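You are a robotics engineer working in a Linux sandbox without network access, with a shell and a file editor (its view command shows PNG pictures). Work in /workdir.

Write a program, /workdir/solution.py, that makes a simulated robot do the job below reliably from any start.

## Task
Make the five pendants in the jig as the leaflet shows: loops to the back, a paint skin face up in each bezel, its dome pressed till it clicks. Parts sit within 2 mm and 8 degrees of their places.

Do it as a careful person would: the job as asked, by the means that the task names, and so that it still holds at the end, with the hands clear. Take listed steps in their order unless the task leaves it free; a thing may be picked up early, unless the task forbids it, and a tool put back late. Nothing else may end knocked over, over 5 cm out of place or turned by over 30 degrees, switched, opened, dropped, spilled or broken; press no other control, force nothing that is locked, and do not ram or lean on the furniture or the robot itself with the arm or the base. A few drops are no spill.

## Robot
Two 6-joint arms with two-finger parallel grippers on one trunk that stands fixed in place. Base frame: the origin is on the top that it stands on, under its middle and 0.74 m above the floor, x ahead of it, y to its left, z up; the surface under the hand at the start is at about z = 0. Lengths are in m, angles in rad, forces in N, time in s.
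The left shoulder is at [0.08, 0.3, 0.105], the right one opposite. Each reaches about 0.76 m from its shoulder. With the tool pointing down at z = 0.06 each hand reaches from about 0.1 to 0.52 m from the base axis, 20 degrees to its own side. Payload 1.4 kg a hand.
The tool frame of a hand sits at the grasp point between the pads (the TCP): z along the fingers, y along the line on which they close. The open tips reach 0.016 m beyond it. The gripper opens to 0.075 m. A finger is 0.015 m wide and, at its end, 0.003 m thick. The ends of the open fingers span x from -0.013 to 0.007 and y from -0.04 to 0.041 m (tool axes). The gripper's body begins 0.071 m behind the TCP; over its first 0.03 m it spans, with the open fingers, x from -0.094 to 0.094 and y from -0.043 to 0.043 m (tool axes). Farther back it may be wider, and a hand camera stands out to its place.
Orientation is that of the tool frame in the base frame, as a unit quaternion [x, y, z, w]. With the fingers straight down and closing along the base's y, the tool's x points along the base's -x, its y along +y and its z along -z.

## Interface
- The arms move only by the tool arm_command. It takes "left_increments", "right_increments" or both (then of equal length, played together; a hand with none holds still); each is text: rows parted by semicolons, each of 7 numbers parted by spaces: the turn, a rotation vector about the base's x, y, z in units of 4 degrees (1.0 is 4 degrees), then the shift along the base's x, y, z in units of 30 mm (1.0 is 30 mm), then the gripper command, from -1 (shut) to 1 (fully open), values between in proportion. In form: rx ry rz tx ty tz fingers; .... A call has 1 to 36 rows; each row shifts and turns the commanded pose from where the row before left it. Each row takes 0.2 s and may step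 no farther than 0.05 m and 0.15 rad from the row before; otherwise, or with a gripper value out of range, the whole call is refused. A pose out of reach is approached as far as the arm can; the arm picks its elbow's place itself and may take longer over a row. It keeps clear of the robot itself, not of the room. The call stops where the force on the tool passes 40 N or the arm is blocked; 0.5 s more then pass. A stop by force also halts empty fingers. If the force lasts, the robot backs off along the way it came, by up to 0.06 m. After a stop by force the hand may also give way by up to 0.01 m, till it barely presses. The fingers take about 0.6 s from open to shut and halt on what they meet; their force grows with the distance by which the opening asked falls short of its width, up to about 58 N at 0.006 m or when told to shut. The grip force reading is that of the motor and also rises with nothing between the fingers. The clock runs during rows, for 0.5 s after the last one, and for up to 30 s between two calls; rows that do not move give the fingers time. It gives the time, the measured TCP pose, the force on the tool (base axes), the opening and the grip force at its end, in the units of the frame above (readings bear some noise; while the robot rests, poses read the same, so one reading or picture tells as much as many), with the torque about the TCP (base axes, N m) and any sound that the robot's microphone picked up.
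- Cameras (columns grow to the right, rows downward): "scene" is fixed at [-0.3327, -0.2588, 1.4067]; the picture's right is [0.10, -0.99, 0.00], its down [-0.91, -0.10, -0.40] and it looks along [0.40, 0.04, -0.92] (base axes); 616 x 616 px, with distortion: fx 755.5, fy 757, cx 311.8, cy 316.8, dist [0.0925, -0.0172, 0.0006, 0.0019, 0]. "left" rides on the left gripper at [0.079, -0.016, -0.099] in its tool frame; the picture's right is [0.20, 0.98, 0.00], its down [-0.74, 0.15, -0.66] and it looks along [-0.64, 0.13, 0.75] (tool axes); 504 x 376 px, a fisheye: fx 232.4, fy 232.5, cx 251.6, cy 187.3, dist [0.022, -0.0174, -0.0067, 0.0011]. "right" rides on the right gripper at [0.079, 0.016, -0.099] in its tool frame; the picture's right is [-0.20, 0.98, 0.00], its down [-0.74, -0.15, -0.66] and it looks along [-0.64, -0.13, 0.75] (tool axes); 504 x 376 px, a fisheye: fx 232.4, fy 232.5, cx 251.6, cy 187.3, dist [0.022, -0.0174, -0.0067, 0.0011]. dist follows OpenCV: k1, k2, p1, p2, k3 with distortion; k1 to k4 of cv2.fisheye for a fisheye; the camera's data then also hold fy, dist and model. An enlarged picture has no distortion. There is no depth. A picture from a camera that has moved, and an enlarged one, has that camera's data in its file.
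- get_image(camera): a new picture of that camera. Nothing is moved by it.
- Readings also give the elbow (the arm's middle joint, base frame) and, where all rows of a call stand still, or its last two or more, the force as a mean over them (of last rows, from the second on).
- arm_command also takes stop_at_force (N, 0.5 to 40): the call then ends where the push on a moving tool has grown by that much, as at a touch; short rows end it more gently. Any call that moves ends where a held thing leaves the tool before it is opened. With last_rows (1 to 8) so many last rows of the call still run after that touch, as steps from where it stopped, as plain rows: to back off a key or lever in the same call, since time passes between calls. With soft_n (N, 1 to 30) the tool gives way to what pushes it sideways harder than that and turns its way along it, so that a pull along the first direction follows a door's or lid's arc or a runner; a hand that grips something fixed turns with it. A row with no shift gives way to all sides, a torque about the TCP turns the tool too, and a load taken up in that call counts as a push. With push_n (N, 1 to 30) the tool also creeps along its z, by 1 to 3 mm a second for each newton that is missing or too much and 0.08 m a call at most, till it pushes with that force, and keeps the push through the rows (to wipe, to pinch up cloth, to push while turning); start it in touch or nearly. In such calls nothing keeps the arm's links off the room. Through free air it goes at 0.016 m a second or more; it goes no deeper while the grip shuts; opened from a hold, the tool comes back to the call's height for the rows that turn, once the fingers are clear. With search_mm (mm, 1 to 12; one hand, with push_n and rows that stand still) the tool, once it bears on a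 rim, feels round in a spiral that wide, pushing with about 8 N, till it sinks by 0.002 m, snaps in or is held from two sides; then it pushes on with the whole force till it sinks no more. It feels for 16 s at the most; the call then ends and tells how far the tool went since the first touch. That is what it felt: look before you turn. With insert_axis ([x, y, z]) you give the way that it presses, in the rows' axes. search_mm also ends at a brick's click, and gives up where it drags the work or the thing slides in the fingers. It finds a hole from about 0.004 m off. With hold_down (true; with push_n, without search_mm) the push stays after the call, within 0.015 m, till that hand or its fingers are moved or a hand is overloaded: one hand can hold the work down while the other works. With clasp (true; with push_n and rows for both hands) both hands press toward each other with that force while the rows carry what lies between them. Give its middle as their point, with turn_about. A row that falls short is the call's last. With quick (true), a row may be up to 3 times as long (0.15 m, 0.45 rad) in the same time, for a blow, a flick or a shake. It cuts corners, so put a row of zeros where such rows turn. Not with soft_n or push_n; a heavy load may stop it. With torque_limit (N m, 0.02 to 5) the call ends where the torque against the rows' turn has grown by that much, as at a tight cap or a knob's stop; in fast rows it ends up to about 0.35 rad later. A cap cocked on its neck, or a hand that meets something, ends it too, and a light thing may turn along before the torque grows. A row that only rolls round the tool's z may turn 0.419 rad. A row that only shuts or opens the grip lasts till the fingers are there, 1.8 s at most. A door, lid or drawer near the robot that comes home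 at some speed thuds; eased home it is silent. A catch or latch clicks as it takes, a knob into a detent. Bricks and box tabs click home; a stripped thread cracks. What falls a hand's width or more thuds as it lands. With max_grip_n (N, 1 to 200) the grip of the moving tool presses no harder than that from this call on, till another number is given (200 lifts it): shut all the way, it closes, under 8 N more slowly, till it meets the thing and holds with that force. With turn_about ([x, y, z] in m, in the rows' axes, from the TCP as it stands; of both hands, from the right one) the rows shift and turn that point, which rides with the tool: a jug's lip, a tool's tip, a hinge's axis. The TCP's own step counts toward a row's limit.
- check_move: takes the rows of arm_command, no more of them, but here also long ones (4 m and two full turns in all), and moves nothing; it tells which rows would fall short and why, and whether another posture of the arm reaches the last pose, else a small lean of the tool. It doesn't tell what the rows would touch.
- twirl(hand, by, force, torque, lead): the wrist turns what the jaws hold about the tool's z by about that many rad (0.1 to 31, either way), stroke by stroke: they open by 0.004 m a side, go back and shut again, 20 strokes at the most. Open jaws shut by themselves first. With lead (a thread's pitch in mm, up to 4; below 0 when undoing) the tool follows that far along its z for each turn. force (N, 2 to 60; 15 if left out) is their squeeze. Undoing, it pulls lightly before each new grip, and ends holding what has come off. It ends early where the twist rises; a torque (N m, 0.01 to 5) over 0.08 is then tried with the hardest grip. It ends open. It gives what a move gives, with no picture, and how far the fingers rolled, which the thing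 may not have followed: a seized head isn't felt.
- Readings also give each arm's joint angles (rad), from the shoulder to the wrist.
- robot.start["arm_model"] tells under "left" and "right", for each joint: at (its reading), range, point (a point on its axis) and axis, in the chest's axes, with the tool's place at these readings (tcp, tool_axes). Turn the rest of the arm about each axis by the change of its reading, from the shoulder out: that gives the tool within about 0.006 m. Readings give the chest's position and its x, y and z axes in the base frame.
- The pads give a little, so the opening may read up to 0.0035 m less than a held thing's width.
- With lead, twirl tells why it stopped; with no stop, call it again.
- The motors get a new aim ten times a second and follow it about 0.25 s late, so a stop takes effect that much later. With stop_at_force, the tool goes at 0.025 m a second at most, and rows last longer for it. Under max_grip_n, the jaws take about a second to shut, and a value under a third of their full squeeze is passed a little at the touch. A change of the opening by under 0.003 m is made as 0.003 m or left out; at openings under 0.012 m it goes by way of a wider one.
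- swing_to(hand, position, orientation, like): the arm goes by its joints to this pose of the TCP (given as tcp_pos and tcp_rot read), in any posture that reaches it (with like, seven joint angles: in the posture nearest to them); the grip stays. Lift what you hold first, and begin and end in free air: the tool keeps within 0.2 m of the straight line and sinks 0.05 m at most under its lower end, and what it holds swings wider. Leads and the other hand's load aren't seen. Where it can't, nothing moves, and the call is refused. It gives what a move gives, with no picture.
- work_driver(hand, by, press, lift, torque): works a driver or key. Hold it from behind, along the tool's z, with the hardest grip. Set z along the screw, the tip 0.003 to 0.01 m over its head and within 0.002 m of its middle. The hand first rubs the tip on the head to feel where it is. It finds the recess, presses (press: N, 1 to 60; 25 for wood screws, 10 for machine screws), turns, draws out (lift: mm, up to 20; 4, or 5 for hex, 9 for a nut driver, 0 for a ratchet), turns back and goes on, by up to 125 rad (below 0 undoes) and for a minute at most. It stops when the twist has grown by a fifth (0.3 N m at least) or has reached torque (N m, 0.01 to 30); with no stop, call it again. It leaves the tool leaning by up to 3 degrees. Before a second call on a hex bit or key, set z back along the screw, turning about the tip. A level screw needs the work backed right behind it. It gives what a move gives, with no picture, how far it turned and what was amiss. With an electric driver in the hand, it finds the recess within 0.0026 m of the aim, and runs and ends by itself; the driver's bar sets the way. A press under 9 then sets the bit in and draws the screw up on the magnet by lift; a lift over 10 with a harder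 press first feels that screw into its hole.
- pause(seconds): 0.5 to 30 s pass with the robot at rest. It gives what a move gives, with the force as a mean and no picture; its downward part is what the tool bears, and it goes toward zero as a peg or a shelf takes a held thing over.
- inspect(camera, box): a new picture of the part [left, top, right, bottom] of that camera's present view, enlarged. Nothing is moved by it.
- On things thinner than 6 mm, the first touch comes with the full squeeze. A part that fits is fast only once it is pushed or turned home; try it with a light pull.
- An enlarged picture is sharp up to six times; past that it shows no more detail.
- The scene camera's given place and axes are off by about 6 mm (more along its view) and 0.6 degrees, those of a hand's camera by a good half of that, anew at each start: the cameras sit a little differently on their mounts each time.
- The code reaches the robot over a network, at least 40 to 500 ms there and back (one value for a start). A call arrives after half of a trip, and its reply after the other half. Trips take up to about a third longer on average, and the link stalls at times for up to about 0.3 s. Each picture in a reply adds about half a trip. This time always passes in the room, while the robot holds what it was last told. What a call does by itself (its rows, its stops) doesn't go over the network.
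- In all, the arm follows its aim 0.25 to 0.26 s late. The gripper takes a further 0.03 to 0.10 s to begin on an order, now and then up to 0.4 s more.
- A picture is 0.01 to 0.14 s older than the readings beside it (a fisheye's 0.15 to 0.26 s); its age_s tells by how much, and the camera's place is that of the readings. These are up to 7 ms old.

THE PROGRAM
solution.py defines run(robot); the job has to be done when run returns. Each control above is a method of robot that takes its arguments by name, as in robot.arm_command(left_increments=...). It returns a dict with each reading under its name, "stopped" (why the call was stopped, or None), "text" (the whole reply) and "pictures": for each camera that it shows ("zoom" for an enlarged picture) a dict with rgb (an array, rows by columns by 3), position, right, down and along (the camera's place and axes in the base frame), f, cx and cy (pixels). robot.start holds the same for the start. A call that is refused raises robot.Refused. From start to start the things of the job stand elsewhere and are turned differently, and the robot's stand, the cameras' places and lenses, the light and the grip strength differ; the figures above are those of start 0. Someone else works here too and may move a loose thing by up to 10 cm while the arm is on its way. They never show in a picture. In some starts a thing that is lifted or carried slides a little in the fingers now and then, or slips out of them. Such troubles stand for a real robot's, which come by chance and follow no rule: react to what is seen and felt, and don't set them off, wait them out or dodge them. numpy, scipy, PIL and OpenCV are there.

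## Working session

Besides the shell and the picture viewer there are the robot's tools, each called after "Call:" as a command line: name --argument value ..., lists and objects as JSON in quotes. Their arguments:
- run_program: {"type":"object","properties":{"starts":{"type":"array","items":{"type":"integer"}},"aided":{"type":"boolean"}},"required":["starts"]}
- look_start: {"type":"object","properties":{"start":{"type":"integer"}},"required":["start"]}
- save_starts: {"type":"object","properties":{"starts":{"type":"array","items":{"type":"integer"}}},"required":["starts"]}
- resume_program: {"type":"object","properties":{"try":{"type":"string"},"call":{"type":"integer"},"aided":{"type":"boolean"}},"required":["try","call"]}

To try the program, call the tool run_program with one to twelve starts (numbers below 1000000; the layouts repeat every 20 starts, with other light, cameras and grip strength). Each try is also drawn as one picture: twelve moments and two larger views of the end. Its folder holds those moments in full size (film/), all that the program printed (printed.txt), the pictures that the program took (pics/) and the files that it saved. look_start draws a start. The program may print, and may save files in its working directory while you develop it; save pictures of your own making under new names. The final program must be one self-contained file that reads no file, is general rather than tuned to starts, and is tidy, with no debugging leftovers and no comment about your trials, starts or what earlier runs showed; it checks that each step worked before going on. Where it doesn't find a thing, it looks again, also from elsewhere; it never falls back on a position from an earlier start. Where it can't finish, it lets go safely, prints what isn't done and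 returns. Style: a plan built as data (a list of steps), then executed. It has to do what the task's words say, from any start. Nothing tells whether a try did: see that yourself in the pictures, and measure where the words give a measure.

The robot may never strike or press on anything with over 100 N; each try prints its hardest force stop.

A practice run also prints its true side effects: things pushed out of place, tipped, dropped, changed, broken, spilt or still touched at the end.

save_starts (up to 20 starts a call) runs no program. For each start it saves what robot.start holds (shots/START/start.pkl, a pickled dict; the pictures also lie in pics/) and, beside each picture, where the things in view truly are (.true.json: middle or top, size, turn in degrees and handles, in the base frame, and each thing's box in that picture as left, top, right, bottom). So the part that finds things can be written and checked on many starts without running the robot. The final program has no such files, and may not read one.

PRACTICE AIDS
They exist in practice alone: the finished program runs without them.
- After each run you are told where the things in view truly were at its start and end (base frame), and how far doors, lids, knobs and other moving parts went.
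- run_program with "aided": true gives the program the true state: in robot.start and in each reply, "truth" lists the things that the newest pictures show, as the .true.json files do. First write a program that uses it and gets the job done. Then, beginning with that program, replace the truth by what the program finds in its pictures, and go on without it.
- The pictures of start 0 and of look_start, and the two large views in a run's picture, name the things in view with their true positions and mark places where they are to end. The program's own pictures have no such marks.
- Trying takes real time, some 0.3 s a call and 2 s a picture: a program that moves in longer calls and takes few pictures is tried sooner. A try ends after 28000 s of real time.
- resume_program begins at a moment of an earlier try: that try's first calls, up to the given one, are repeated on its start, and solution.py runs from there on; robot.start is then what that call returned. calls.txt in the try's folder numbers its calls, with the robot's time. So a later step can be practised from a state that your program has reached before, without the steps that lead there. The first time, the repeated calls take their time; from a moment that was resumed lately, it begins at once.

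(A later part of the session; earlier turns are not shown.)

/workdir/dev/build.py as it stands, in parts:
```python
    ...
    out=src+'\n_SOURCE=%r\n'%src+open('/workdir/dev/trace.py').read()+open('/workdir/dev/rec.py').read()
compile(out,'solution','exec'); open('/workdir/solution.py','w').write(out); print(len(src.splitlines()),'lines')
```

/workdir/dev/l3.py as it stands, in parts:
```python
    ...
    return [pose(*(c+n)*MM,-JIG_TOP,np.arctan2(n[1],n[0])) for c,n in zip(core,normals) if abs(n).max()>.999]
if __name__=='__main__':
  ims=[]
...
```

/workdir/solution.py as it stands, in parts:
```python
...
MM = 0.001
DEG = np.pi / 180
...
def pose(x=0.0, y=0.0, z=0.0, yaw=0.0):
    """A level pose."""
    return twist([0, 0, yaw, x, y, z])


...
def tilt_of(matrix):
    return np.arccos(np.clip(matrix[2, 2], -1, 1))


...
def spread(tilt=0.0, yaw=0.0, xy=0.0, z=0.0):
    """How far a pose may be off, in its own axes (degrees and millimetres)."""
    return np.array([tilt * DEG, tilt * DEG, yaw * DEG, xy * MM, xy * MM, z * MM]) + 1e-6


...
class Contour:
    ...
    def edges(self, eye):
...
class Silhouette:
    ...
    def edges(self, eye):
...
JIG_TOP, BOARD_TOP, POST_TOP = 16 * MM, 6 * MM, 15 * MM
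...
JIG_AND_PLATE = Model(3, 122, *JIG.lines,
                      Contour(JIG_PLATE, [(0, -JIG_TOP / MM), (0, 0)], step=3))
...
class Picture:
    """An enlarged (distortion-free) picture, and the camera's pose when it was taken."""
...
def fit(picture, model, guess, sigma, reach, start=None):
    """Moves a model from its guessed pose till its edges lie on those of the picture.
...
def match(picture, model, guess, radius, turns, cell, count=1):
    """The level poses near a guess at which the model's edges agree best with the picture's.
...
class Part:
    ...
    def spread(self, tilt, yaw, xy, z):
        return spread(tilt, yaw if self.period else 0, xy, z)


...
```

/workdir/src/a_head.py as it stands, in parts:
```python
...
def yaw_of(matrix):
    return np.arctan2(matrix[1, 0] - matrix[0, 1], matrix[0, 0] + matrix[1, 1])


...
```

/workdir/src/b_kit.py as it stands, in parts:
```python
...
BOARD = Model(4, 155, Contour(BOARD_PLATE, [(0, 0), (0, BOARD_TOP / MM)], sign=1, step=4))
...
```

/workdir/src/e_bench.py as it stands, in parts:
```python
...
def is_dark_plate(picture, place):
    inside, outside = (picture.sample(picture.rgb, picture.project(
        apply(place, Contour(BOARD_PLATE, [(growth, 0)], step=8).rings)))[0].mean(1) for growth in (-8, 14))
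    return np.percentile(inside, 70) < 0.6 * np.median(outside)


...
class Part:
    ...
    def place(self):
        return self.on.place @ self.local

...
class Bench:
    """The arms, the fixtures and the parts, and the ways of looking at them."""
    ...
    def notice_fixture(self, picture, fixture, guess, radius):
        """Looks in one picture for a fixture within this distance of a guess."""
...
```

Call:
run_program --starts '[220,221,222,223,224,225,226,227,228,229,230,231]' --aided false

```text
start 220: the program crashed; ended at 486 s after 272 calls; force stops 0; side effects: none; picture: runs/063_start220/film.png
truly, at the start (base frame, m): round bezel middle [0.184, -0.075, 0.02], turned -101.0 degrees; round paint skin middle [0.204, -0.432, 0.016], turned -93.0 degrees; oval bezel middle [0.253, 0.122, 0.02], turned -115.0 degrees; oval paint skin middle [0.296, 0.034, 0.016], turned -114.0 degrees; round bezel middle [0.254, -0.1, 0.02], turned -105.0 degrees; round paint skin middle [0.319, 0.1, 0.016], turned -109.0 degrees; square bezel middle [0.207, -0.009, 0.02], turned -102.0 degrees; square paint skin middle [0.213, -0.501, 0.016], turned -78.0 degrees; square bezel middle [0.229, 0.056, 0.02], turned -121.0 degrees; square paint skin middle [0.273, -0.032, 0.016], turned -99.0 degrees; round glass dome middle [0.139, -0.51, 0.021], turned -91.0 degrees; oval glass dome middle [0.222, -0.571, 0.021], turned -87.0 degrees; round glass dome middle [0.157, -0.649, 0.021], turned -83.0 degrees; square glass dome middle [0.131, -0.441, 0.021], turned -79.0 degrees; square glass dome middle [0.148, -0.58, 0.021], turned -75.0 degrees; leaflet middle [0.506, -0.311, 0.133], turned -98.0 degrees
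truly, at the end (base frame, m): round bezel middle [0.235, -0.216, 0.021], turned -91.0 degrees; round paint skin middle [0.231, -0.216, 0.019], turned -92.0 degrees; oval bezel middle [0.235, -0.28, 0.021], turned -90.0 degrees; oval paint skin middle [0.296, 0.034, 0.016], turned -114.0 degrees; round bezel middle [0.235, -0.344, 0.021], turned -90.0 degrees; round paint skin middle [0.319, 0.1, 0.016], turned -109.0 degrees; square bezel middle [0.297, -0.246, 0.021], turned -90.0 degrees; square paint skin middle [0.293, -0.246, 0.019], turned -91.0 degrees; square bezel middle [0.297, -0.314, 0.021], turned -90.0 degrees; square paint skin middle [0.291, -0.255, 0.026], turned -158.0 degrees; round glass dome middle [0.139, -0.51, 0.021], turned -91.0 degrees; oval glass dome middle [0.222, -0.571, 0.021], turned -87.0 degrees; round glass dome middle [0.157, -0.649, 0.021], turned -83.0 degrees; square glass dome middle [0.131, -0.441, 0.021], turned -79.0 degrees; square glass dome middle [0.148, -0.58, 0.021], turned -75.0 degrees; leaflet middle [0.506, -0.311, 0.133], turned -98.0 degrees
To seat the orange square skin: the right arm was halted: stopped in row 4 (right hand): the held thing left the tool; the commanded pose is now the measured one.
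To seat the purple square skin: the right arm was halted: stopped in row 16 (right hand): the held thing left the tool; the commanded pose is now the measured one.
Traceback (most recent call last):
  File "solution.py", line 2180, in run
    execute(worker, plan)
    ~~~~~~~^^^^^^^^^^^^^^
  File "solution.py", line 2159, in execute
    ACTIONS[step.action](worker, step.part, failures[step])
    ~~~~~~~~~~~~~~~~~~~~^^^^^^^^^^^^^^^^^^^^^^^^^^^^^^^^^^^
  File "solution.py", line 2078, in seat_part
    self.fetch(part, attempt)
    ~~~~~~~~~~^^^^^^^^^^^^^^^
  File "solution.py", line 1871, in fetch
    elif self.carry.grip.cost > bearable and costs[0] > min(bearable, AWKWARD) and self.works_free(part):
                                                                                   ~~~~~~~~~~~~~~~^^^^^^
  File "solution.py", line 1854, in works_free
    end = None if self.level(part.place) == POST_TOP else self.freer_spot(part)
                                                          ~~~~~~~~~~~~~~~^^^^^^
  File "solution.py", line 1818, in freer_spot
    if gaps.min() < part.shape.radius + part.growth - 3 or (end - part.place)[2, 3] < -2 * MM:
       ~~~~~~~~^^
ValueError: zero-size array to reduction operation minimum which has no identity

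start 221: the program ran to its end; ended at 972 s after 446 calls; force stops 0; side effects: none; picture: runs/063_start221/film.png
truly, at the start (base frame, m): round bezel middle [0.193, -0.127, 0.02], turned -61.0 degrees; round paint skin middle [0.242, -0.449, 0.016], turned -124.0 degrees; oval bezel middle [0.118, 0.068, 0.02], turned -75.0 degrees; oval paint skin middle [0.208, 0.028, 0.016], turned -74.0 degrees; round bezel middle [0.262, -0.101, 0.02], turned -65.0 degrees; round paint skin middle [0.183, 0.094, 0.016], turned -69.0 degrees; square bezel middle [0.168, -0.062, 0.02], turned -62.0 degrees; square paint skin middle [0.214, -0.513, 0.016], turned -109.0 degrees; square bezel middle [0.143, 0.002, 0.02], turned -81.0 degrees; square paint skin middle [0.234, -0.037, 0.016], turned -59.0 degrees; round glass dome middle [0.146, -0.483, 0.021], turned -122.0 degrees; oval glass dome middle [0.185, -0.577, 0.021], turned -118.0 degrees; round glass dome middle [0.089, -0.611, 0.021], turned -114.0 degrees; square glass dome middle [0.174, -0.419, 0.021], turned -110.0 degrees; square glass dome middle [0.118, -0.547, 0.021], turned -106.0 degrees; leaflet middle [0.502, -0.167, 0.133], turned -90.0 degrees
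truly, at the end (base frame, m): round bezel middle [0.235, -0.216, 0.021], turned -90.0 degrees; round paint skin middle [0.23, -0.216, 0.019], turned -123.0 degrees; oval bezel middle [0.235, -0.28, 0.021], turned -90.0 degrees; oval paint skin middle [0.231, -0.281, 0.019], turned -89.0 degrees; round bezel middle [0.235, -0.344, 0.021], turned -90.0 degrees; round paint skin middle [0.231, -0.345, 0.019], turned -82.0 degrees; square bezel middle [0.297, -0.246, 0.021], turned -88.0 degrees; square paint skin middle [0.293, -0.246, 0.019], turned -87.0 degrees; square bezel middle [0.297, -0.314, 0.021], turned -91.0 degrees; square paint skin middle [0.292, -0.314, 0.019], turned -91.0 degrees; round glass dome middle [0.231, -0.344, 0.027], turned -121.0 degrees; oval glass dome middle [0.231, -0.28, 0.027], turned -90.0 degrees; round glass dome middle [0.231, -0.216, 0.027], turned -114.0 degrees; square glass dome middle [0.293, -0.314, 0.027], turned 179.0 degrees; square glass dome middle [0.293, -0.246, 0.027], turned -89.0 degrees; leaflet middle [0.502, -0.167, 0.133], turned -90.0 degrees

start 222: the program ran to its end; ended at 786 s after 448 calls; force stops 0; side effects: none; picture: runs/063_start222/film.png
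truly, at the start (base frame, m): round bezel middle [0.167, 0.409, 0.02], turned -63.0 degrees; round paint skin middle [0.234, 0.047, 0.016], turned -112.0 degrees; oval bezel middle [0.098, 0.606, 0.02], turned -77.0 degrees; oval paint skin middle [0.187, 0.564, 0.016], turned -76.0 degrees; round bezel middle [0.237, 0.433, 0.02], turned -67.0 degrees; round paint skin middle [0.164, 0.63, 0.016], turned -71.0 degrees; square bezel middle [0.144, 0.475, 0.02], turned -64.0 degrees; square paint skin middle [0.219, -0.022, 0.016], turned -97.0 degrees; square bezel middle [0.121, 0.54, 0.02], turned -83.0 degrees; square paint skin middle [0.21, 0.498, 0.016], turned -61.0 degrees; round glass dome middle [0.147, -0.006, 0.021], turned -110.0 degrees; oval glass dome middle [0.204, -0.09, 0.021], turned -106.0 degrees; round glass dome middle [0.117, -0.143, 0.021], turned -102.0 degrees; square glass dome middle [0.162, 0.063, 0.021], turned -98.0 degrees; square glass dome middle [0.132, -0.074, 0.021], turned -94.0 degrees; leaflet middle [0.515, 0.315, 0.133], turned -96.0 degrees
truly, at the end (base frame, m): round bezel middle [0.235, 0.284, 0.021], turned -88.0 degrees; round paint skin middle [0.23, 0.283, 0.019], turned -111.0 degrees; oval bezel middle [0.235, 0.22, 0.021], turned -91.0 degrees; oval paint skin middle [0.231, 0.221, 0.019], turned -91.0 degrees; round bezel middle [0.235, 0.156, 0.021], turned -89.0 degrees; round paint skin middle [0.231, 0.156, 0.019], turned -70.0 degrees; square bezel middle [0.297, 0.254, 0.021], turned -90.0 degrees; square paint skin middle [0.292, 0.254, 0.019], turned -90.0 degrees; square bezel middle [0.297, 0.186, 0.021], turned -90.0 degrees; square paint skin middle [0.293, 0.186, 0.019], turned -89.0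 degrees; round glass dome middle [0.23, 0.156, 0.027], turned -109.0 degrees; oval glass dome middle [0.231, 0.22, 0.027], turned -90.0 degrees; round glass dome middle [0.231, 0.284, 0.027], turned -13.0 degrees; square glass dome middle [0.293, 0.254, 0.027], turned -90.0 degrees; square glass dome middle [0.293, 0.186, 0.027], turned -89.0 degrees; leaflet middle [0.515, 0.315, 0.133], turned -96.0 degrees

start 223: the program ran to its end; ended at 1090 s after 518 calls; force stops 0; side effects: none; picture: runs/063_start223/film.png
truly, at the start (base frame, m): round bezel middle [0.185, 0.155, 0.02], turned -85.0 degrees; round paint skin middle [0.274, -0.234, 0.016], turned -103.0 degrees; oval bezel middle [0.194, 0.364, 0.02], turned -99.0 degrees; oval paint skin middle [0.261, 0.291, 0.016], turned -98.0 degrees; round bezel middle [0.259, 0.152, 0.02], turned -89.0 degrees; round paint skin middle [0.264, 0.361, 0.016], turned -93.0 degrees; square bezel middle [0.188, 0.225, 0.02], turned -86.0 degrees; square paint skin middle [0.271, -0.304, 0.016], turned -88.0 degrees; square bezel middle [0.191, 0.294, 0.02], turned -105.0 degrees; square paint skin middle [0.258, 0.222, 0.016], turned -83.0 degrees; round glass dome middle [0.197, -0.301, 0.021], turned -101.0 degrees; oval glass dome middle [0.267, -0.374, 0.021], turned -97.0 degrees; round glass dome middle [0.19, -0.44, 0.021], turned -93.0 degrees; square glass dome middle [0.2, -0.231, 0.021], turned -89.0 degrees; dome board middle [0.232, -0.337, 0.008], turned -93.0 degrees; bezel board middle [0.223, 0.258, 0.008], turned -93.0 degrees
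truly, at the end (base frame, m): round bezel middle [0.234, 0.034, 0.021], turned -90.0 degrees; round paint skin middle [0.23, 0.034, 0.019], turned -103.0 degrees; oval bezel middle [0.234, -0.03, 0.021], turned -90.0 degrees; oval paint skin middle [0.23, -0.03, 0.019], turned 90.0 degrees; round bezel middle [0.235, -0.094, 0.021], turned -91.0 degrees; round paint skin middle [0.231, -0.094, 0.019], turned -156.0 degrees; square bezel middle [0.297, 0.004, 0.021], turned -91.0 degrees; square paint skin middle [0.293, 0.004, 0.019], turned -88.0 degrees; square bezel middle [0.297, -0.064, 0.021], turned -90.0 degrees; square paint skin middle [0.293, -0.064, 0.019], turned 180.0 degrees; round glass dome middle [0.23, 0.034, 0.027], turned -71.0 degrees; oval glass dome middle [0.23, -0.03, 0.027], turned -89.0 degrees; round glass dome middle [0.23, -0.094, 0.027], turned -95.0 degrees; square glass dome middle [0.292, 0.004, 0.027], turned -91.0 degrees; square glass dome middle [0.292, -0.064, 0.027], turned 0.0 degrees; dome board middle [0.232, -0.337, 0.008], turned -93.0 degrees
To seat the silver square bezel: the left arm was halted: stopped in row 4 (left hand): the held thing left the tool; the commanded pose is now the measured one.

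start 224: the program ran to its end; ended at 957 s after 500 calls; force stops 0; side effects: none; picture: runs/063_start224/film.png
truly, at the start (base frame, m): round bezel middle [0.173, -0.118, 0.02], turned -87.0 degrees; round paint skin middle [0.287, -0.5, 0.016], turned -126.0 degrees; oval bezel middle [0.193, 0.09, 0.02], turned -101.0 degrees; oval paint skin middle [0.256, 0.014, 0.016], turned -100.0 degrees; round bezel middle [0.247, -0.126, 0.02], turned -91.0 degrees; round paint skin middle [0.263, 0.084, 0.016], turned -95.0 degrees; square bezel middle [0.18, -0.049, 0.02], turned -88.0 degrees; square paint skin middle [0.257, -0.563, 0.016], turned -111.0 degrees; square bezel middle [0.186, 0.02, 0.02], turned -107.0 degrees; square paint skin middle [0.25, -0.056, 0.016], turned -85.0 degrees; round glass dome middle [0.19, -0.531, 0.021], turned -124.0 degrees; oval glass dome middle [0.227, -0.626, 0.021], turned -120.0 degrees; round glass dome middle [0.13, -0.658, 0.021], turned -116.0 degrees; square glass dome middle [0.22, -0.468, 0.021], turned -112.0 degrees; square glass dome middle [0.16, -0.595, 0.021], turned -108.0 degrees; leaflet middle [0.523, -0.254, 0.133], turned -85.0 degrees
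truly, at the end (base frame, m): round bezel middle [0.235, -0.216, 0.021], turned -90.0 degrees; round paint skin middle [0.231, -0.217, 0.019], turned -127.0 degrees; oval bezel middle [0.235, -0.28, 0.021], turned -88.0 degrees; oval paint skin middle [0.23, -0.28, 0.019], turned -89.0 degrees; round bezel middle [0.235, -0.344, 0.021], turned -89.0 degrees; round paint skin middle [0.23, -0.344, 0.019], turned -122.0 degrees; square bezel middle [0.297, -0.246, 0.021], turned -90.0 degrees; square paint skin middle [0.292, -0.246, 0.019], turned -90.0 degrees; square bezel middle [0.297, -0.314, 0.021], turned -90.0 degrees; square paint skin middle [0.292, -0.314, 0.019], turned -89.0 degrees; round glass dome middle [0.231, -0.344, 0.027], turned -122.0 degrees; oval glass dome middle [0.23, -0.28, 0.027], turned -87.0 degrees; round glass dome middle [0.231, -0.216, 0.027], turned -115.0 degrees; square glass dome middle [0.293, -0.314, 0.027], turned -90.0 degrees; square glass dome middle [0.293, -0.246, 0.027], turned -90.0 degrees; leaflet middle [0.523, -0.254, 0.133], turned -85.0 degrees
To seat the copper oval bezel: the right arm was halted: stopped in row 6 (right hand): the held thing left the tool; the commanded pose is now the measured one.

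start 225: the program ran to its end; ended at 1122 s after 639 calls; force stops 0; side effects: none; picture: runs/063_start225/film.png
truly, at the start (base frame, m): round bezel middle [0.236, -0.011, 0.02], turned -57.0 degrees; round paint skin middle [0.332, -0.378, 0.016], turned -122.0 degrees; oval bezel middle [0.147, 0.178, 0.02], turned -71.0 degrees; oval paint skin middle [0.24, 0.145, 0.016], turned -70.0 degrees; round bezel middle [0.303, 0.02, 0.02], turned -61.0 degrees; round paint skin middle [0.21, 0.208, 0.016], turned -65.0 degrees; square bezel middle [0.206, 0.052, 0.02], turned -58.0 degrees; square paint skin middle [0.306, -0.443, 0.016], turned -107.0 degrees; square bezel middle [0.177, 0.114, 0.02], turned -77.0 degrees; square paint skin middle [0.27, 0.081, 0.016], turned -55.0 degrees; round glass dome middle [0.237, -0.415, 0.021], turned -120.0 degrees; oval glass dome middle [0.28, -0.508, 0.021], turned -116.0 degrees; round glass dome middle [0.185, -0.545, 0.021], turned -112.0 degrees; square glass dome middle [0.263, -0.35, 0.021], turned -108.0 degrees; square glass dome middle [0.211, -0.48, 0.021], turned -104.0 degrees; dome board middle [0.258, -0.461, 0.008], turned -112.0 degrees
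truly, at the end (base frame, m): round bezel middle [0.235, -0.116, 0.021], turned -91.0 degrees; round paint skin middle [0.23, -0.116, 0.019], turned -122.0 degrees; oval bezel middle [0.235, -0.18, 0.021], turned -90.0 degrees; oval paint skin middle [0.231, -0.179, 0.019], turned -90.0 degrees; round bezel middle [0.235, -0.244, 0.021], turned -89.0 degrees; round paint skin middle [0.23, -0.245, 0.019], turned -64.0 degrees; square bezel middle [0.297, -0.146, 0.021], turned -90.0 degrees; square paint skin middle [0.293, -0.146, 0.019], turned -91.0 degrees; square bezel middle [0.297, -0.214, 0.021], turned -91.0 degrees; square paint skin middle [0.293, -0.214, 0.019], turned -91.0 degrees; round glass dome middle [0.231, -0.244, 0.027], turned -119.0 degrees; oval glass dome middle [0.231, -0.18, 0.027], turned -90.0 degrees; round glass dome middle [0.23, -0.116, 0.027], turned -113.0 degrees; square glass dome middle [0.293, -0.146, 0.027], turned -90.0 degrees; square glass dome middle [0.293, -0.214, 0.027], turned -92.0 degrees; dome board middle [0.258, -0.461, 0.008], turned -112.0 degrees
To seat the gold square bezel: the right hand does not settle where it should.

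start 226: the program ran to its end; ended at 886 s after 484 calls; force stops 0; side effects: none; picture: runs/063_start226/film.png
truly, at the start (base frame, m): round bezel middle [0.138, -0.082, 0.02], turned -82.0 degrees; round paint skin middle [0.295, -0.461, 0.016], turned -120.0 degrees; oval bezel middle [0.139, 0.127, 0.02], turned -96.0 degrees; oval paint skin middle [0.209, 0.057, 0.016], turned -95.0 degrees; round bezel middle [0.212, -0.083, 0.02], turned -86.0 degrees; round paint skin middle [0.209, 0.127, 0.016], turned -90.0 degrees; square bezel middle [0.138, -0.012, 0.02], turned -83.0 degrees; square paint skin middle [0.271, -0.527, 0.016], turned -105.0 degrees; square bezel middle [0.139, 0.056, 0.02], turned -102.0 degrees; square paint skin middle [0.208, -0.013, 0.016], turned -80.0 degrees; round glass dome middle [0.202, -0.502, 0.021], turned -118.0 degrees; oval glass dome middle [0.248, -0.593, 0.021], turned -114.0 degrees; round glass dome middle [0.154, -0.634, 0.021], turned -110.0 degrees; square glass dome middle [0.225, -0.436, 0.021], turned -106.0 degrees; square glass dome middle [0.178, -0.568, 0.021], turned -102.0 degrees; leaflet middle [0.501, -0.333, 0.133], turned -85.0 degrees
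truly, at the end (base frame, m): round bezel middle [0.235, -0.216, 0.021], turned -90.0 degrees; round paint skin middle [0.231, -0.216, 0.019], turned -120.0 degrees; oval bezel middle [0.235, -0.28, 0.021], turned -90.0 degrees; oval paint skin middle [0.231, -0.281, 0.019], turned -90.0 degrees; round bezel middle [0.234, -0.344, 0.021], turned -90.0 degrees; round paint skin middle [0.23, -0.344, 0.019], turned -120.0 degrees; square bezel middle [0.297, -0.246, 0.021], turned -90.0 degrees; square paint skin middle [0.292, -0.246, 0.019], turned -90.0 degrees; square bezel middle [0.297, -0.314, 0.021], turned -89.0 degrees; square paint skin middle [0.292, -0.314, 0.019], turned -90.0 degrees; round glass dome middle [0.23, -0.344, 0.027], turned -119.0 degrees; oval glass dome middle [0.231, -0.28, 0.027], turned -89.0 degrees; round glass dome middle [0.23, -0.216, 0.027], turned -110.0 degrees; square glass dome middle [0.293, -0.314, 0.027], turned -88.0 degrees; square glass dome middle [0.293, -0.246, 0.027], turned 180.0 degrees; leaflet middle [0.501, -0.333, 0.133], turned -85.0 degrees
To seat the orange square skin: the right arm was halted: stopped in row 17 (right hand): the held thing left the tool; the commanded pose is now the measured one.
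To seat the clear square dome: the right arm was halted: stopped in row 9 (right hand): the held thing left the tool; the commanded pose is now the measured one.

start 227: the program ran to its end; ended at 939 s after 434 calls; force stops 0; side effects: none; picture: runs/063_start227/film.png
truly, at the start (base frame, m): round bezel middle [0.193, -0.091, 0.02], turned -68.0 degrees; round paint skin middle [0.277, -0.469, 0.016], turned -116.0 degrees; oval bezel middle [0.143, 0.112, 0.02], turned -82.0 degrees; oval paint skin middle [0.227, 0.061, 0.016], turned -81.0 degrees; round bezel middle [0.265, -0.073, 0.02], turned -72.0 degrees; round paint skin middle [0.21, 0.129, 0.016], turned -76.0 degrees; square bezel middle [0.176, -0.023, 0.02], turned -69.0 degrees; square paint skin middle [0.258, -0.536, 0.016], turned -101.0 degrees; square bezel middle [0.16, 0.044, 0.02], turned -88.0 degrees; square paint skin middle [0.244, -0.006, 0.016], turned -66.0 degrees; round glass dome middle [0.187, -0.516, 0.021], turned -114.0 degrees; oval glass dome middle [0.239, -0.604, 0.021], turned -110.0 degrees; round glass dome middle [0.149, -0.651, 0.021], turned -106.0 degrees; square glass dome middle [0.206, -0.449, 0.021], turned -102.0 degrees; square glass dome middle [0.168, -0.583, 0.021], turned -98.0 degrees; leaflet middle [0.492, -0.397, 0.133], turned -94.0 degrees
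truly, at the end (base frame, m): round bezel middle [0.235, -0.216, 0.021], turned -90.0 degrees; round paint skin middle [0.23, -0.216, 0.019], turned -114.0 degrees; oval bezel middle [0.235, -0.28, 0.021], turned -91.0 degrees; oval paint skin middle [0.231, -0.281, 0.019], turned -91.0 degrees; round bezel middle [0.235, -0.344, 0.021], turned -91.0 degrees; round paint skin middle [0.231, -0.344, 0.019], turned -163.0 degrees; square bezel middle [0.297, -0.246, 0.021], turned -90.0 degrees; square paint skin middle [0.292, -0.246, 0.019], turned 0.0 degrees; square bezel middle [0.297, -0.314, 0.021], turned -89.0 degrees; square paint skin middle [0.292, -0.314, 0.019], turned -90.0 degrees; round glass dome middle [0.231, -0.344, 0.027], turned -115.0 degrees; oval glass dome middle [0.231, -0.28, 0.027], turned -92.0 degrees; round glass dome middle [0.23, -0.216, 0.027], turned -106.0 degrees; square glass dome middle [0.293, -0.314, 0.027], turned -89.0 degrees; square glass dome middle [0.293, -0.246, 0.027], turned -91.0 degrees; leaflet middle [0.492, -0.397, 0.133], turned -94.0 degrees

start 228: the program ran to its end; ended at 931 s after 504 calls; force stops 0; side effects: none; picture: runs/063_start228/film.png
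truly, at the start (base frame, m): round bezel middle [0.23, -0.087, 0.02], turned -72.0 degrees; round paint skin middle [0.211, -0.463, 0.016], turned -113.0 degrees; oval paint skin middle [0.275, 0.062, 0.016], turned -85.0 degrees; round bezel middle [0.303, -0.075, 0.02], turned -76.0 degrees; round paint skin middle [0.264, 0.131, 0.016], turned -80.0 degrees; square bezel middle [0.218, -0.018, 0.02], turned -73.0 degrees; square paint skin middle [0.195, -0.531, 0.016], turned -98.0 degrees; square bezel middle [0.207, 0.05, 0.02], turned -92.0 degrees; square paint skin middle [0.287, -0.007, 0.016], turned -70.0 degrees; round glass dome middle [0.123, -0.514, 0.021], turned -111.0 degrees; oval glass dome middle [0.179, -0.6, 0.021], turned -107.0 degrees; round glass dome middle [0.091, -0.65, 0.021], turned -103.0 degrees; square glass dome middle [0.139, -0.446, 0.021], turned -99.0 degrees; square glass dome middle [0.107, -0.582, 0.021], turned -95.0 degrees; leaflet middle [0.492, -0.372, 0.133], turned -82.0 degrees; dome board middle [0.151, -0.557, 0.008], turned -103.0 degrees
truly, at the end (base frame, m): round bezel middle [0.235, -0.216, 0.021], turned -90.0 degrees; round paint skin middle [0.231, -0.216, 0.019], turned -129.0 degrees; oval bezel middle [0.235, -0.28, 0.021], turned -90.0 degrees; oval paint skin middle [0.231, -0.279, 0.019], turned -93.0 degrees; round bezel middle [0.235, -0.344, 0.021], turned -91.0 degrees; round paint skin middle [0.23, -0.344, 0.019], turned -113.0 degrees; square bezel middle [0.297, -0.246, 0.021], turned -90.0 degrees; square paint skin middle [0.292, -0.246, 0.019], turned -1.0 degrees; square bezel middle [0.297, -0.314, 0.021], turned -90.0 degrees; square paint skin middle [0.292, -0.314, 0.019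], turned 180.0 degrees; round glass dome middle [0.23, -0.216, 0.027], turned -110.0 degrees; oval glass dome middle [0.231, -0.28, 0.027], turned -91.0 degrees; round glass dome middle [0.231, -0.344, 0.027], turned -104.0 degrees; square glass dome middle [0.293, -0.246, 0.027], turned -90.0 degrees; square glass dome middle [0.292, -0.314, 0.027], turned -92.0 degrees; leaflet middle [0.492, -0.372, 0.133], turned -82.0 degrees

start 229: the program ran to its end; ended at 4582 s after 2323 calls; force stops 0; side effects: none; picture: runs/063_start229/film.png
truly, at the start (base frame, m): round bezel middle [0.234, -0.094, 0.02], turned -63.0 degrees; round paint skin middle [0.225, -0.457, 0.016], turned -104.0 degrees; oval bezel middle [0.167, 0.104, 0.02], turned -77.0 degrees; oval paint skin middle [0.255, 0.061, 0.016], turned -76.0 degrees; round bezel middle [0.304, -0.07, 0.02], turned -67.0 degrees; round paint skin middle [0.233, 0.127, 0.016], turned -71.0 degrees; square bezel middle [0.211, -0.028, 0.02], turned -64.0 degrees; square paint skin middle [0.22, -0.527, 0.016], turned -89.0 degrees; square bezel middle [0.189, 0.037, 0.02], turned -83.0 degrees; square paint skin middle [0.278, -0.006, 0.016], turned -61.0 degrees; round glass dome middle [0.146, -0.521, 0.021], turned -102.0 degrees; oval glass dome middle [0.214, -0.596, 0.021], turned -98.0 degrees; round glass dome middle [0.135, -0.661, 0.021], turned -94.0 degrees; square glass dome middle [0.151, -0.451, 0.021], turned -90.0 degrees; square glass dome middle [0.141, -0.591, 0.021], turned -86.0 degrees; leaflet middle [0.5, -0.312, 0.133], turned -96.0 degrees
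truly, at the end (base frame, m): round bezel middle [0.235, -0.216, 0.021], turned -87.0 degrees; round paint skin middle [0.23, -0.217, 0.019], turned -95.0 degrees; oval bezel middle [0.235, -0.28, 0.021], turned -93.0 degrees; oval paint skin middle [0.231, -0.28, 0.019], turned -94.0 degrees; round bezel middle [0.234, -0.344, 0.021], turned -90.0 degrees; round paint skin middle [0.231, -0.344, 0.019], turned -102.0 degrees; square bezel middle [0.297, -0.246, 0.021], turned -91.0 degrees; square paint skin middle [0.292, -0.246, 0.019], turned -91.0 degrees; square bezel middle [0.297, -0.314, 0.021], turned -90.0 degrees; square paint skin middle [0.293, -0.314, 0.019], turned -91.0 degrees; round glass dome middle [0.231, -0.216, 0.027], turned -99.0 degrees; oval glass dome middle [0.231, -0.28, 0.027], turned -91.0 degrees; round glass dome middle [0.23, -0.344, 0.027], turned -95.0 degrees; square glass dome middle [0.151, -0.451, 0.021], turned -90.0 degrees; square glass dome middle [0.293, -0.246, 0.027], turned -91.0 degrees; leaflet middle [0.5, -0.312, 0.133], turned -96.0 degrees
To seat the blue round skin: the right hand does not settle where it should.
To seat the clear square dome: the clear square dome is not where it was.
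To seat the clear square dome: the right hand does not settle where it should.
To seat the clear square dome: the clear square dome has slipped out of the hand.
To seat the clear square dome: the clear square dome is not where it was.
To seat the clear square dome: the right hand does not settle where it should.
To seat the clear square dome: the clear square dome is not where it was.
To seat the clear square dome: the clear square dome is not where it was.
To seat the clear square dome: the clear square dome is not where it was.
To seat the clear square dome: the clear square dome has slipped out of the hand.
To seat the clear square dome: the clear square dome has slipped out of the hand.
To seat the clear square dome: the clear square dome is not where it was.
To seat the clear square dome: the clear square dome is not where it was.
To seat the clear square dome: the clear square dome is not where it was.
To seat the clear square dome: the right arm was halted: out of reach.
To seat the clear square dome: the clear square dome is not where it was.
To seat the clear square dome: the clear square dome is not where it was.
To seat the clear square dome: the clear square dome is not where it was.
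To seat the clear square dome: the clear square dome has slipped out of the hand.
To seat the clear square dome: the clear square dome is not where it was.
To seat the clear square dome: the clear square dome has slipped out of the hand.
To seat the clear square dome: the clear square dome has slipped out of the hand.
To seat the clear square dome: the clear square dome is not where it was.
Not done: seat the clear square dome.
Not done: press the clear square dome.
Not done: check the gold square bezel.

start 230: the program ran to its end; ended at 1089 s after 587 calls; force stops 0; side effects: none; picture: runs/063_start230/film.png
truly, at the start (base frame, m): round bezel middle [0.149, -0.006, 0.02], turned -92.0 degrees; round paint skin middle [0.284, -0.375, 0.016], turned -88.0 degrees; oval bezel middle [0.184, 0.2, 0.02], turned -106.0 degrees; oval paint skin middle [0.242, 0.12, 0.016], turned -105.0 degrees; round bezel middle [0.222, -0.019, 0.02], turned -96.0 degrees; round paint skin middle [0.253, 0.189, 0.016], turned -100.0 degrees; square bezel middle [0.161, 0.063, 0.02], turned -93.0 degrees; square paint skin middle [0.298, -0.444, 0.016], turned -73.0 degrees; square bezel middle [0.173, 0.131, 0.02], turned -112.0 degrees; square paint skin middle [0.23, 0.051, 0.016], turned -90.0 degrees; round glass dome middle [0.226, -0.459, 0.021], turned -86.0 degrees; oval glass dome middle [0.312, -0.512, 0.021], turned -82.0 degrees; round glass dome middle [0.254, -0.596, 0.021], turned -78.0 degrees; square glass dome middle [0.211, -0.39, 0.021], turned -74.0 degrees; square glass dome middle [0.24, -0.527, 0.021], turned -70.0 degrees; dome board middle [0.269, -0.486, 0.008], turned -78.0 degrees
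truly, at the end (base frame, m): round bezel middle [0.234, -0.116, 0.021], turned -91.0 degrees; round paint skin middle [0.231, -0.116, 0.019], turned -88.0 degrees; oval bezel middle [0.234, -0.18, 0.021], turned -91.0 degrees; oval paint skin middle [0.23, -0.18, 0.019], turned 87.0 degrees; round bezel middle [0.235, -0.244, 0.021], turned -88.0 degrees; round paint skin middle [0.23, -0.244, 0.019], turned -97.0 degrees; square bezel middle [0.297, -0.146, 0.021], turned -91.0 degrees; square paint skin middle [0.293, -0.146, 0.019], turned -91.0 degrees; square bezel middle [0.297, -0.214, 0.021], turned -90.0 degrees; square paint skin middle [0.292, -0.214, 0.019], turned -89.0 degrees; round glass dome middle [0.231, -0.244, 0.027], turned -87.0 degrees; oval glass dome middle [0.23, -0.18, 0.027], turned -92.0 degrees; round glass dome middle [0.23, -0.116, 0.027], turned -80.0 degrees; square glass dome middle [0.293, -0.146, 0.027], turned -91.0 degrees; square glass dome middle [0.292, -0.214, 0.027], turned -91.0 degrees; dome board middle [0.269, -0.486, 0.008], turned -78.0 degrees
To seat the green oval skin: the right hand does not settle where it should.
To seat the green oval skin: the right hand does not settle where it should.
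To seat the green oval skin: the right hand does not settle where it should.

start 231: the program ran to its end; ended at 82 s after 73 calls; force stops 0; side effects: none; picture: runs/063_start231/film.png
truly, at the start (base frame, m): round bezel middle [0.172, -0.139, 0.02], turned -64.0 degrees; round paint skin middle [0.252, -0.445, 0.016], turned -120.0 degrees; oval bezel middle [0.109, 0.06, 0.02], turned -78.0 degrees; oval paint skin middle [0.197, 0.015, 0.016], turned -77.0 degrees; round bezel middle [0.243, -0.116, 0.02], turned -68.0 degrees; round paint skin middle [0.175, 0.082, 0.016], turned -72.0 degrees; square bezel middle [0.151, -0.072, 0.02], turned -65.0 degrees; square paint skin middle [0.228, -0.511, 0.016], turned -105.0 degrees; square bezel middle [0.13, -0.007, 0.02], turned -84.0 degrees; square paint skin middle [0.218, -0.051, 0.016], turned -62.0 degrees; round glass dome middle [0.159, -0.485, 0.021], turned -118.0 degrees; oval glass dome middle [0.204, -0.576, 0.021], turned -114.0 degrees; round glass dome middle [0.11, -0.616, 0.021], turned -110.0 degrees; square glass dome middle [0.183, -0.419, 0.021], turned -106.0 degrees; square glass dome middle [0.134, -0.55, 0.021], turned -102.0 degrees; dome board middle [0.181, -0.531, 0.008], turned -110.0 degrees
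truly, at the end (base frame, m): round bezel middle [0.172, -0.139, 0.02], turned -64.0 degrees; round paint skin middle [0.252, -0.445, 0.016], turned -120.0 degrees; oval bezel middle [0.109, 0.06, 0.02], turned -78.0 degrees; oval paint skin middle [0.197, 0.015, 0.016], turned -77.0 degrees; round bezel middle [0.243, -0.116, 0.02], turned -68.0 degrees; round paint skin middle [0.175, 0.082, 0.016], turned -72.0 degrees; square bezel middle [0.151, -0.072, 0.02], turned -65.0 degrees; square paint skin middle [0.228, -0.511, 0.016], turned -105.0 degrees; square bezel middle [0.13, -0.007, 0.02], turned -84.0 degrees; square paint skin middle [0.218, -0.051, 0.016], turned -62.0 degrees; round glass dome middle [0.159, -0.485, 0.021], turned -118.0 degrees; oval glass dome middle [0.204, -0.576, 0.021], turned -114.0 degrees; round glass dome middle [0.11, -0.616, 0.021], turned -110.0 degrees; square glass dome middle [0.183, -0.419, 0.021], turned -106.0 degrees; square glass dome middle [0.134, -0.55, 0.021], turned -102.0 degrees; bezel board middle [0.172, -0.029, 0.008], turned -72.0 degrees
No pendant is made: the jig is nowhere to be seen.
```

```bash
cd /workdir && ls runs/063_start231 runs/063_start231/pics | head -60 && head -c 2500 runs/063_start231/calls.txt; ls runs/063_start229/pics | wc -l; ls runs/063_start220/pics | wc -l; cat runs/063_start231/pics/$(ls runs/063_start231/pics | grep json | head -1)
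```

```text
runs/063_start231:
calls.txt
film
film.png
pics
printed.txt
solution.py

runs/063_start231/pics:
000_left.json
000_left.png
000_right.json
000_right.png
000_scene.json
000_scene.png
004_zoom.json
004_zoom.png
005_zoom.json
005_zoom.png
006_zoom.json
006_zoom.png
007_zoom.json
007_zoom.png
009_zoom.json
009_zoom.png
010_zoom.json
010_zoom.png
011_zoom.json
011_zoom.png
012_zoom.json
012_zoom.png
013_zoom.json
013_zoom.png
017_zoom.json
017_zoom.png
018_zoom.json
018_zoom.png
019_zoom.json
019_zoom.png
020_zoom.json
020_zoom.png
022_zoom.json
022_zoom.png
026_zoom.json
026_zoom.png
027_zoom.json
027_zoom.png
028_zoom.json
028_zoom.png
029_zoom.json
029_zoom.png
030_zoom.json
030_zoom.png
034_zoom.json
034_zoom.png
035_zoom.json
035_zoom.png
036_zoom.json
036_zoom.png
037_zoom.json
1 2.4 s arm_command
2 6.3 s arm_command
3 6.4 s inspect
4 7.0 s inspect
5 7.4 s inspect
6 7.9 s inspect
7 10.0 s arm_command
8 10.2 s inspect
9 10.4 s inspect
10 10.8 s inspect
11 11.2 s inspect
12 11.7 s inspect
13 13.8 s arm_command
14 15.6 s arm_command
15 15.8 s inspect
16 16.2 s inspect
17 16.5 s inspect
18 16.9 s inspect
19 17.4 s inspect
20 19.5 s arm_command
21 22.6 s arm_command
22 22.7 s inspect
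23 23.1 s inspect
24 23.4 s inspect
25 23.8 s inspect
26 24.3 s inspect
27 27.6 s arm_command
28 30.7 s arm_command
29 30.8 s inspect
30 31.2 s inspect
31 31.5 s inspect
32 32.0 s inspect
33 32.5 s inspect
34 35.9 s arm_command
35 39.0 s arm_command
36 39.1 s inspect
37 39.4 s inspect
38 39.7 s inspect
39 40.2 s inspect
40 40.7 s inspect
41 45.1 s arm_command
42 45.2 s inspect
43 45.5 s inspect
44 45.9 s inspect
45 46.3 s inspect
46 46.8 s inspect
47 49.8 s arm_command
48 52.5 s arm_command
49 52.6 s inspect
50 53.0 s inspect
51 53.3 s inspect
52 53.8 s inspect
53 54.3 s inspect
54 57.3 s arm_command
55 62.2 s arm_command
56 62.3 s inspect
57 62.6 s inspect
58 62.9 s inspect
59 63.3 s inspect
60 63.8 s inspect
61 71.2 s arm_command
62 71.3 s inspect
63 71.8 s inspect
64 72.1 s inspect
65 72.5 s inspect
66 72.9 s inspect
67 76.9 s arm_command
68 80.5 s arm_command
69 80.7 s inspect
70 81.1 s inspect
71 81.4 s inspect
72 81.9 s inspect
73 82.4 s inspect
2062
244
{"position": [0.3207, 0.2808, 0.2174], "right": [-0.2064, 0.9785, -0.0022], "down": [0.7498, 0.1596, 0.6421], "along": [0.6286, 0.1309, -0.7667], "f": 232.4, "cx": 251.6, "cy": 187.3, "fy": 232.5, "dist": [0.022, -0.0174, -0.0067, 0.0011], "model": "fisheye", "age_s": 0.225}
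```

View /workdir/runs/063_start231/film.png

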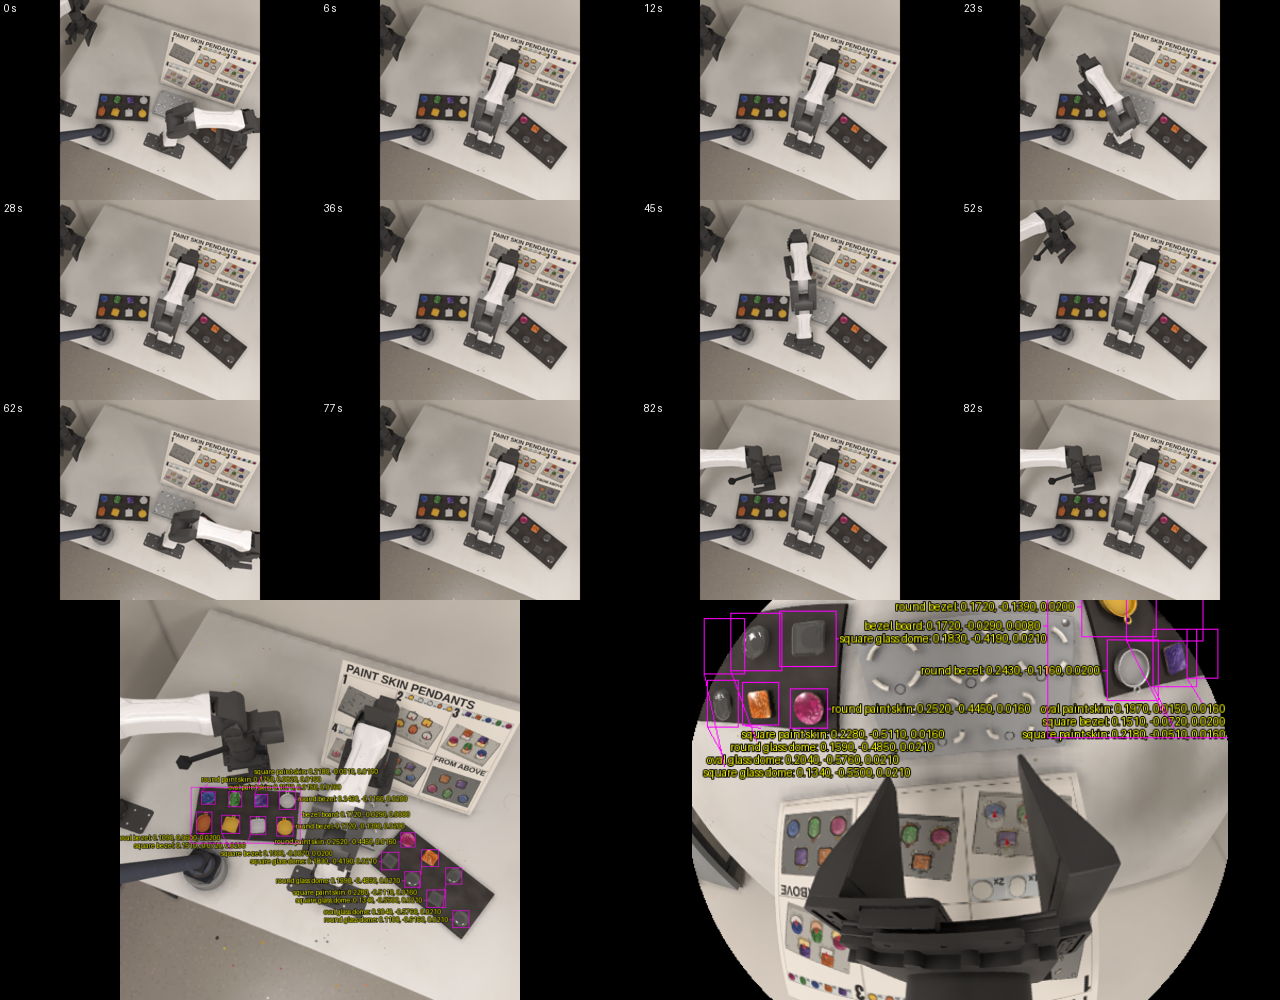

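```bash
cd /workdir/dev && cat > j231.py <<'E'
import sys, json, glob, numpy as np, cv2, importlib.util
from PIL import Image
spec=importlib.util.spec_from_file_location('S','/workdir/solution.py'); S=importlib.util.module_from_spec(spec); sys.modules['S']=S; spec.loader.exec_module(S)
from S import *
def load(run,n):
    f=glob.glob(f'/workdir/runs/{run}/pics/{n}_zoom.json')[0]
    d=json.load(open(f)); d['rgb']=np.array(Image.open(f[:-4]+'png').convert('RGB')); return d
if __name__=='__main__':
  run='063_start231'
  names=sorted(f.split('/')[-1][:3] for f in glob.glob(f'/workdir/runs/{run}/pics/*_zoom.json'))
  whole=len(JIG_AND_PLATE.edges(np.array([0,0,1.0]))[0]); print(whole)
  for n in names:
    d=load(run,n)
    if d['position'][2]>1 and n not in('062','063','064','065','058','059','060','061'): continue
    p=Picture(d)
    g=pose(0.26,-0.28,JIG_TOP,-np.pi/2)
    out=[]
    for sc,start in match(p,JIG_AND_PLATE,g,0.1,np.arange(-40,41,4)*DEG,2*MM,2):
        f=fit(p,JIG_AND_PLATE,start,spread(2,4,10,5),8*MM)
        f2=fit(p,JIG_AND_PLATE,start,spread(4,6,30,10),8*MM)
        out.append((round(sc,2),f.pose[:3,3].round(3).tolist(),round(f.support,2),f.count,round(f2.support,2),round(tilt_of(f2.pose)/DEG,1)))
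    print(n,np.round(d['position'],2),round(p.faint,1),out[0])
E
OMP_NUM_THREADS=1 python3 j231.py
```

```text
768
009 [ 0.2  -0.28  0.23] 1.7 (0.48, [0.265, -0.284, 0.014], 0.88, 768, 0.88, np.float64(1.9))
017 [0.21 0.28 0.23] 1.2 (0.0, [0.16, -0.38, 0.016], 0.0, 0, 0.0, np.float64(0.0))
026 [ 0.14 -0.18  0.23] 1.8 (0.37, [0.252, -0.292, 0.016], 0.92, 567, 0.92, np.float64(0.6))
034 [0.14 0.18 0.23] 1.4 (0.17, [0.259, -0.27, 0.017], 0.35, 768, 0.35, np.float64(2.8))
042 [ 0.18 -0.41  0.23] 1.7 (0.23, [0.283, -0.288, 0.008], 0.84, 343, 0.84, np.float64(0.3))
049 [ 0.25 -0.19  0.23] 1.9 (0.34, [0.255, -0.279, 0.016], 0.89, 579, 0.89, np.float64(1.2))
057 [0.25 0.19 0.23] 1.3 (0.07, [0.358, -0.267, 0.018], 0.43, 155, 0.49, np.float64(1.2))
058 [-0.14 -0.36  1.1 ] 1.0 (0.19, [0.261, -0.273, 0.012], 0.39, 768, 0.4, np.float64(2.1))
059 [-0.14 -0.36  1.1 ] 1.0 (0.19, [0.261, -0.273, 0.011], 0.38, 768, 0.39, np.float64(1.1))
060 [-0.14 -0.36  1.1 ] 1.0 (0.15, [0.205, -0.194, 0.015], 0.26, 768, 0.27, np.float64(3.9))
061 [-0.14 -0.36  1.1 ] 1.0 (0.14, [0.206, -0.192, 0.015], 0.25, 768, 0.24, np.float64(3.1))
065 [ 0.11 -0.47  0.23] 1.5 (0.04, [0.242, -0.371, 0.017], 0.21, 161, 0.26, np.float64(4.7))
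072 [ 0.17 -0.07  0.24] 1.8 (0.08, [0.231, -0.183, 0.017], 0.16, 406, 0.16, np.float64(2.4))
080 [0.17 0.07 0.23] 1.6 (0.15, [0.35, -0.304, 0.017], 0.38, 768, 0.38, np.float64(0.4))
```

View /workdir/runs/063_start231/pics/009_zoom.png

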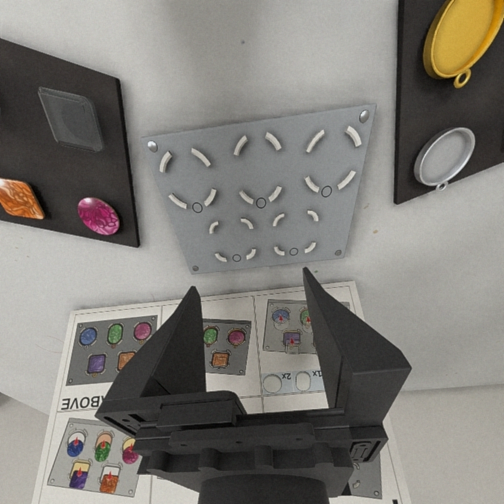

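```bash
cd /workdir/dev && cat > j2.py <<'E'
from j231 import *
import pickle
run='063_start231'
class R: pass
def start_of(run):
    st=pickle.load(open('/workdir/shots/11/start.pkl','rb')); return st
r=R(); r.start=start_of(run)
b=Bench(r)
whole=len(BOARD.edges(np.array([0,0,1.0]))[0])
for n,y in zip(('004','005','006','007'),(-0.42,-0.14,0.14,0.42)):
    p=Picture(load(run,n))
    for fx in [f for f in b.fixtures if f.place is None]:
        b.notice_fixture(p,fx,pose(0.23,y,0,-np.pi/2),0.2)
    print(n,[None if f.place is None else (f.place[:2,3].round(3).tolist(),round(yaw_of(f.place)/DEG)) for f in b.fixtures])
    for sc,start in match(p,BOARD,pose(0.23,y,0,-np.pi/2),0.2,np.arange(-88,89,4)*DEG,4*MM,4):
        f=fit(p,BOARD,start,spread(2,4,10,5),8*MM)
        print('   ',round(sc,2),f.pose[:3,3].round(3),round(yaw_of(f.pose)/DEG),round(f.support,2),f.count,whole,is_dark_plate(p,f.pose))
E
OMP_NUM_THREADS=1 python3 j2.py
```

```text
004 [None, ([0.18, -0.524], -110), ([0.155, -0.26], -178)]
    0.88 [ 0.18  -0.524 -0.01 ] -110 1.0 218 218 True
    0.71 [ 0.18  -0.524 -0.01 ] -110 1.0 218 218 True
    0.58 [ 0.181 -0.514 -0.001] -110 0.68 218 218 True
    0.52 [ 0.155 -0.26  -0.003] -178 0.62 218 218 True
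005 [None, ([0.18, -0.524], -110), ([0.155, -0.26], -178)]
    0.83 [ 0.17  -0.023 -0.009] -72 1.0 218 218 True
    0.65 [ 0.17  -0.023 -0.009] -72 1.0 218 218 True
    0.61 [ 0.17  -0.023 -0.009] -72 1.0 218 218 True
    0.55 [ 0.17  -0.023 -0.009] -72 1.0 218 218 True
006 [None, ([0.18, -0.524], -110), ([0.155, -0.26], -178)]
    0.84 [ 0.17  -0.023 -0.009] -72 1.0 218 218 True
    0.66 [ 0.17  -0.023 -0.009] -72 1.0 218 218 True
    0.61 [ 0.17  -0.023 -0.009] -72 1.0 218 218 True
    0.56 [ 0.176 -0.049 -0.004] -73 0.66 218 218 False
007 [None, ([0.18, -0.524], -110), ([0.155, -0.26], -178)]
    0.25 [0.35  0.435 0.   ] -2 0.51 121 218 False
    0.24 [ 0.171  0.229 -0.   ] -149 0.03 218 218 False
    0.23 [ 0.154  0.219 -0.001] -144 0.05 218 218 False
    0.22 [ 0.18   0.223 -0.001] -145 0.06 218 218 False
```

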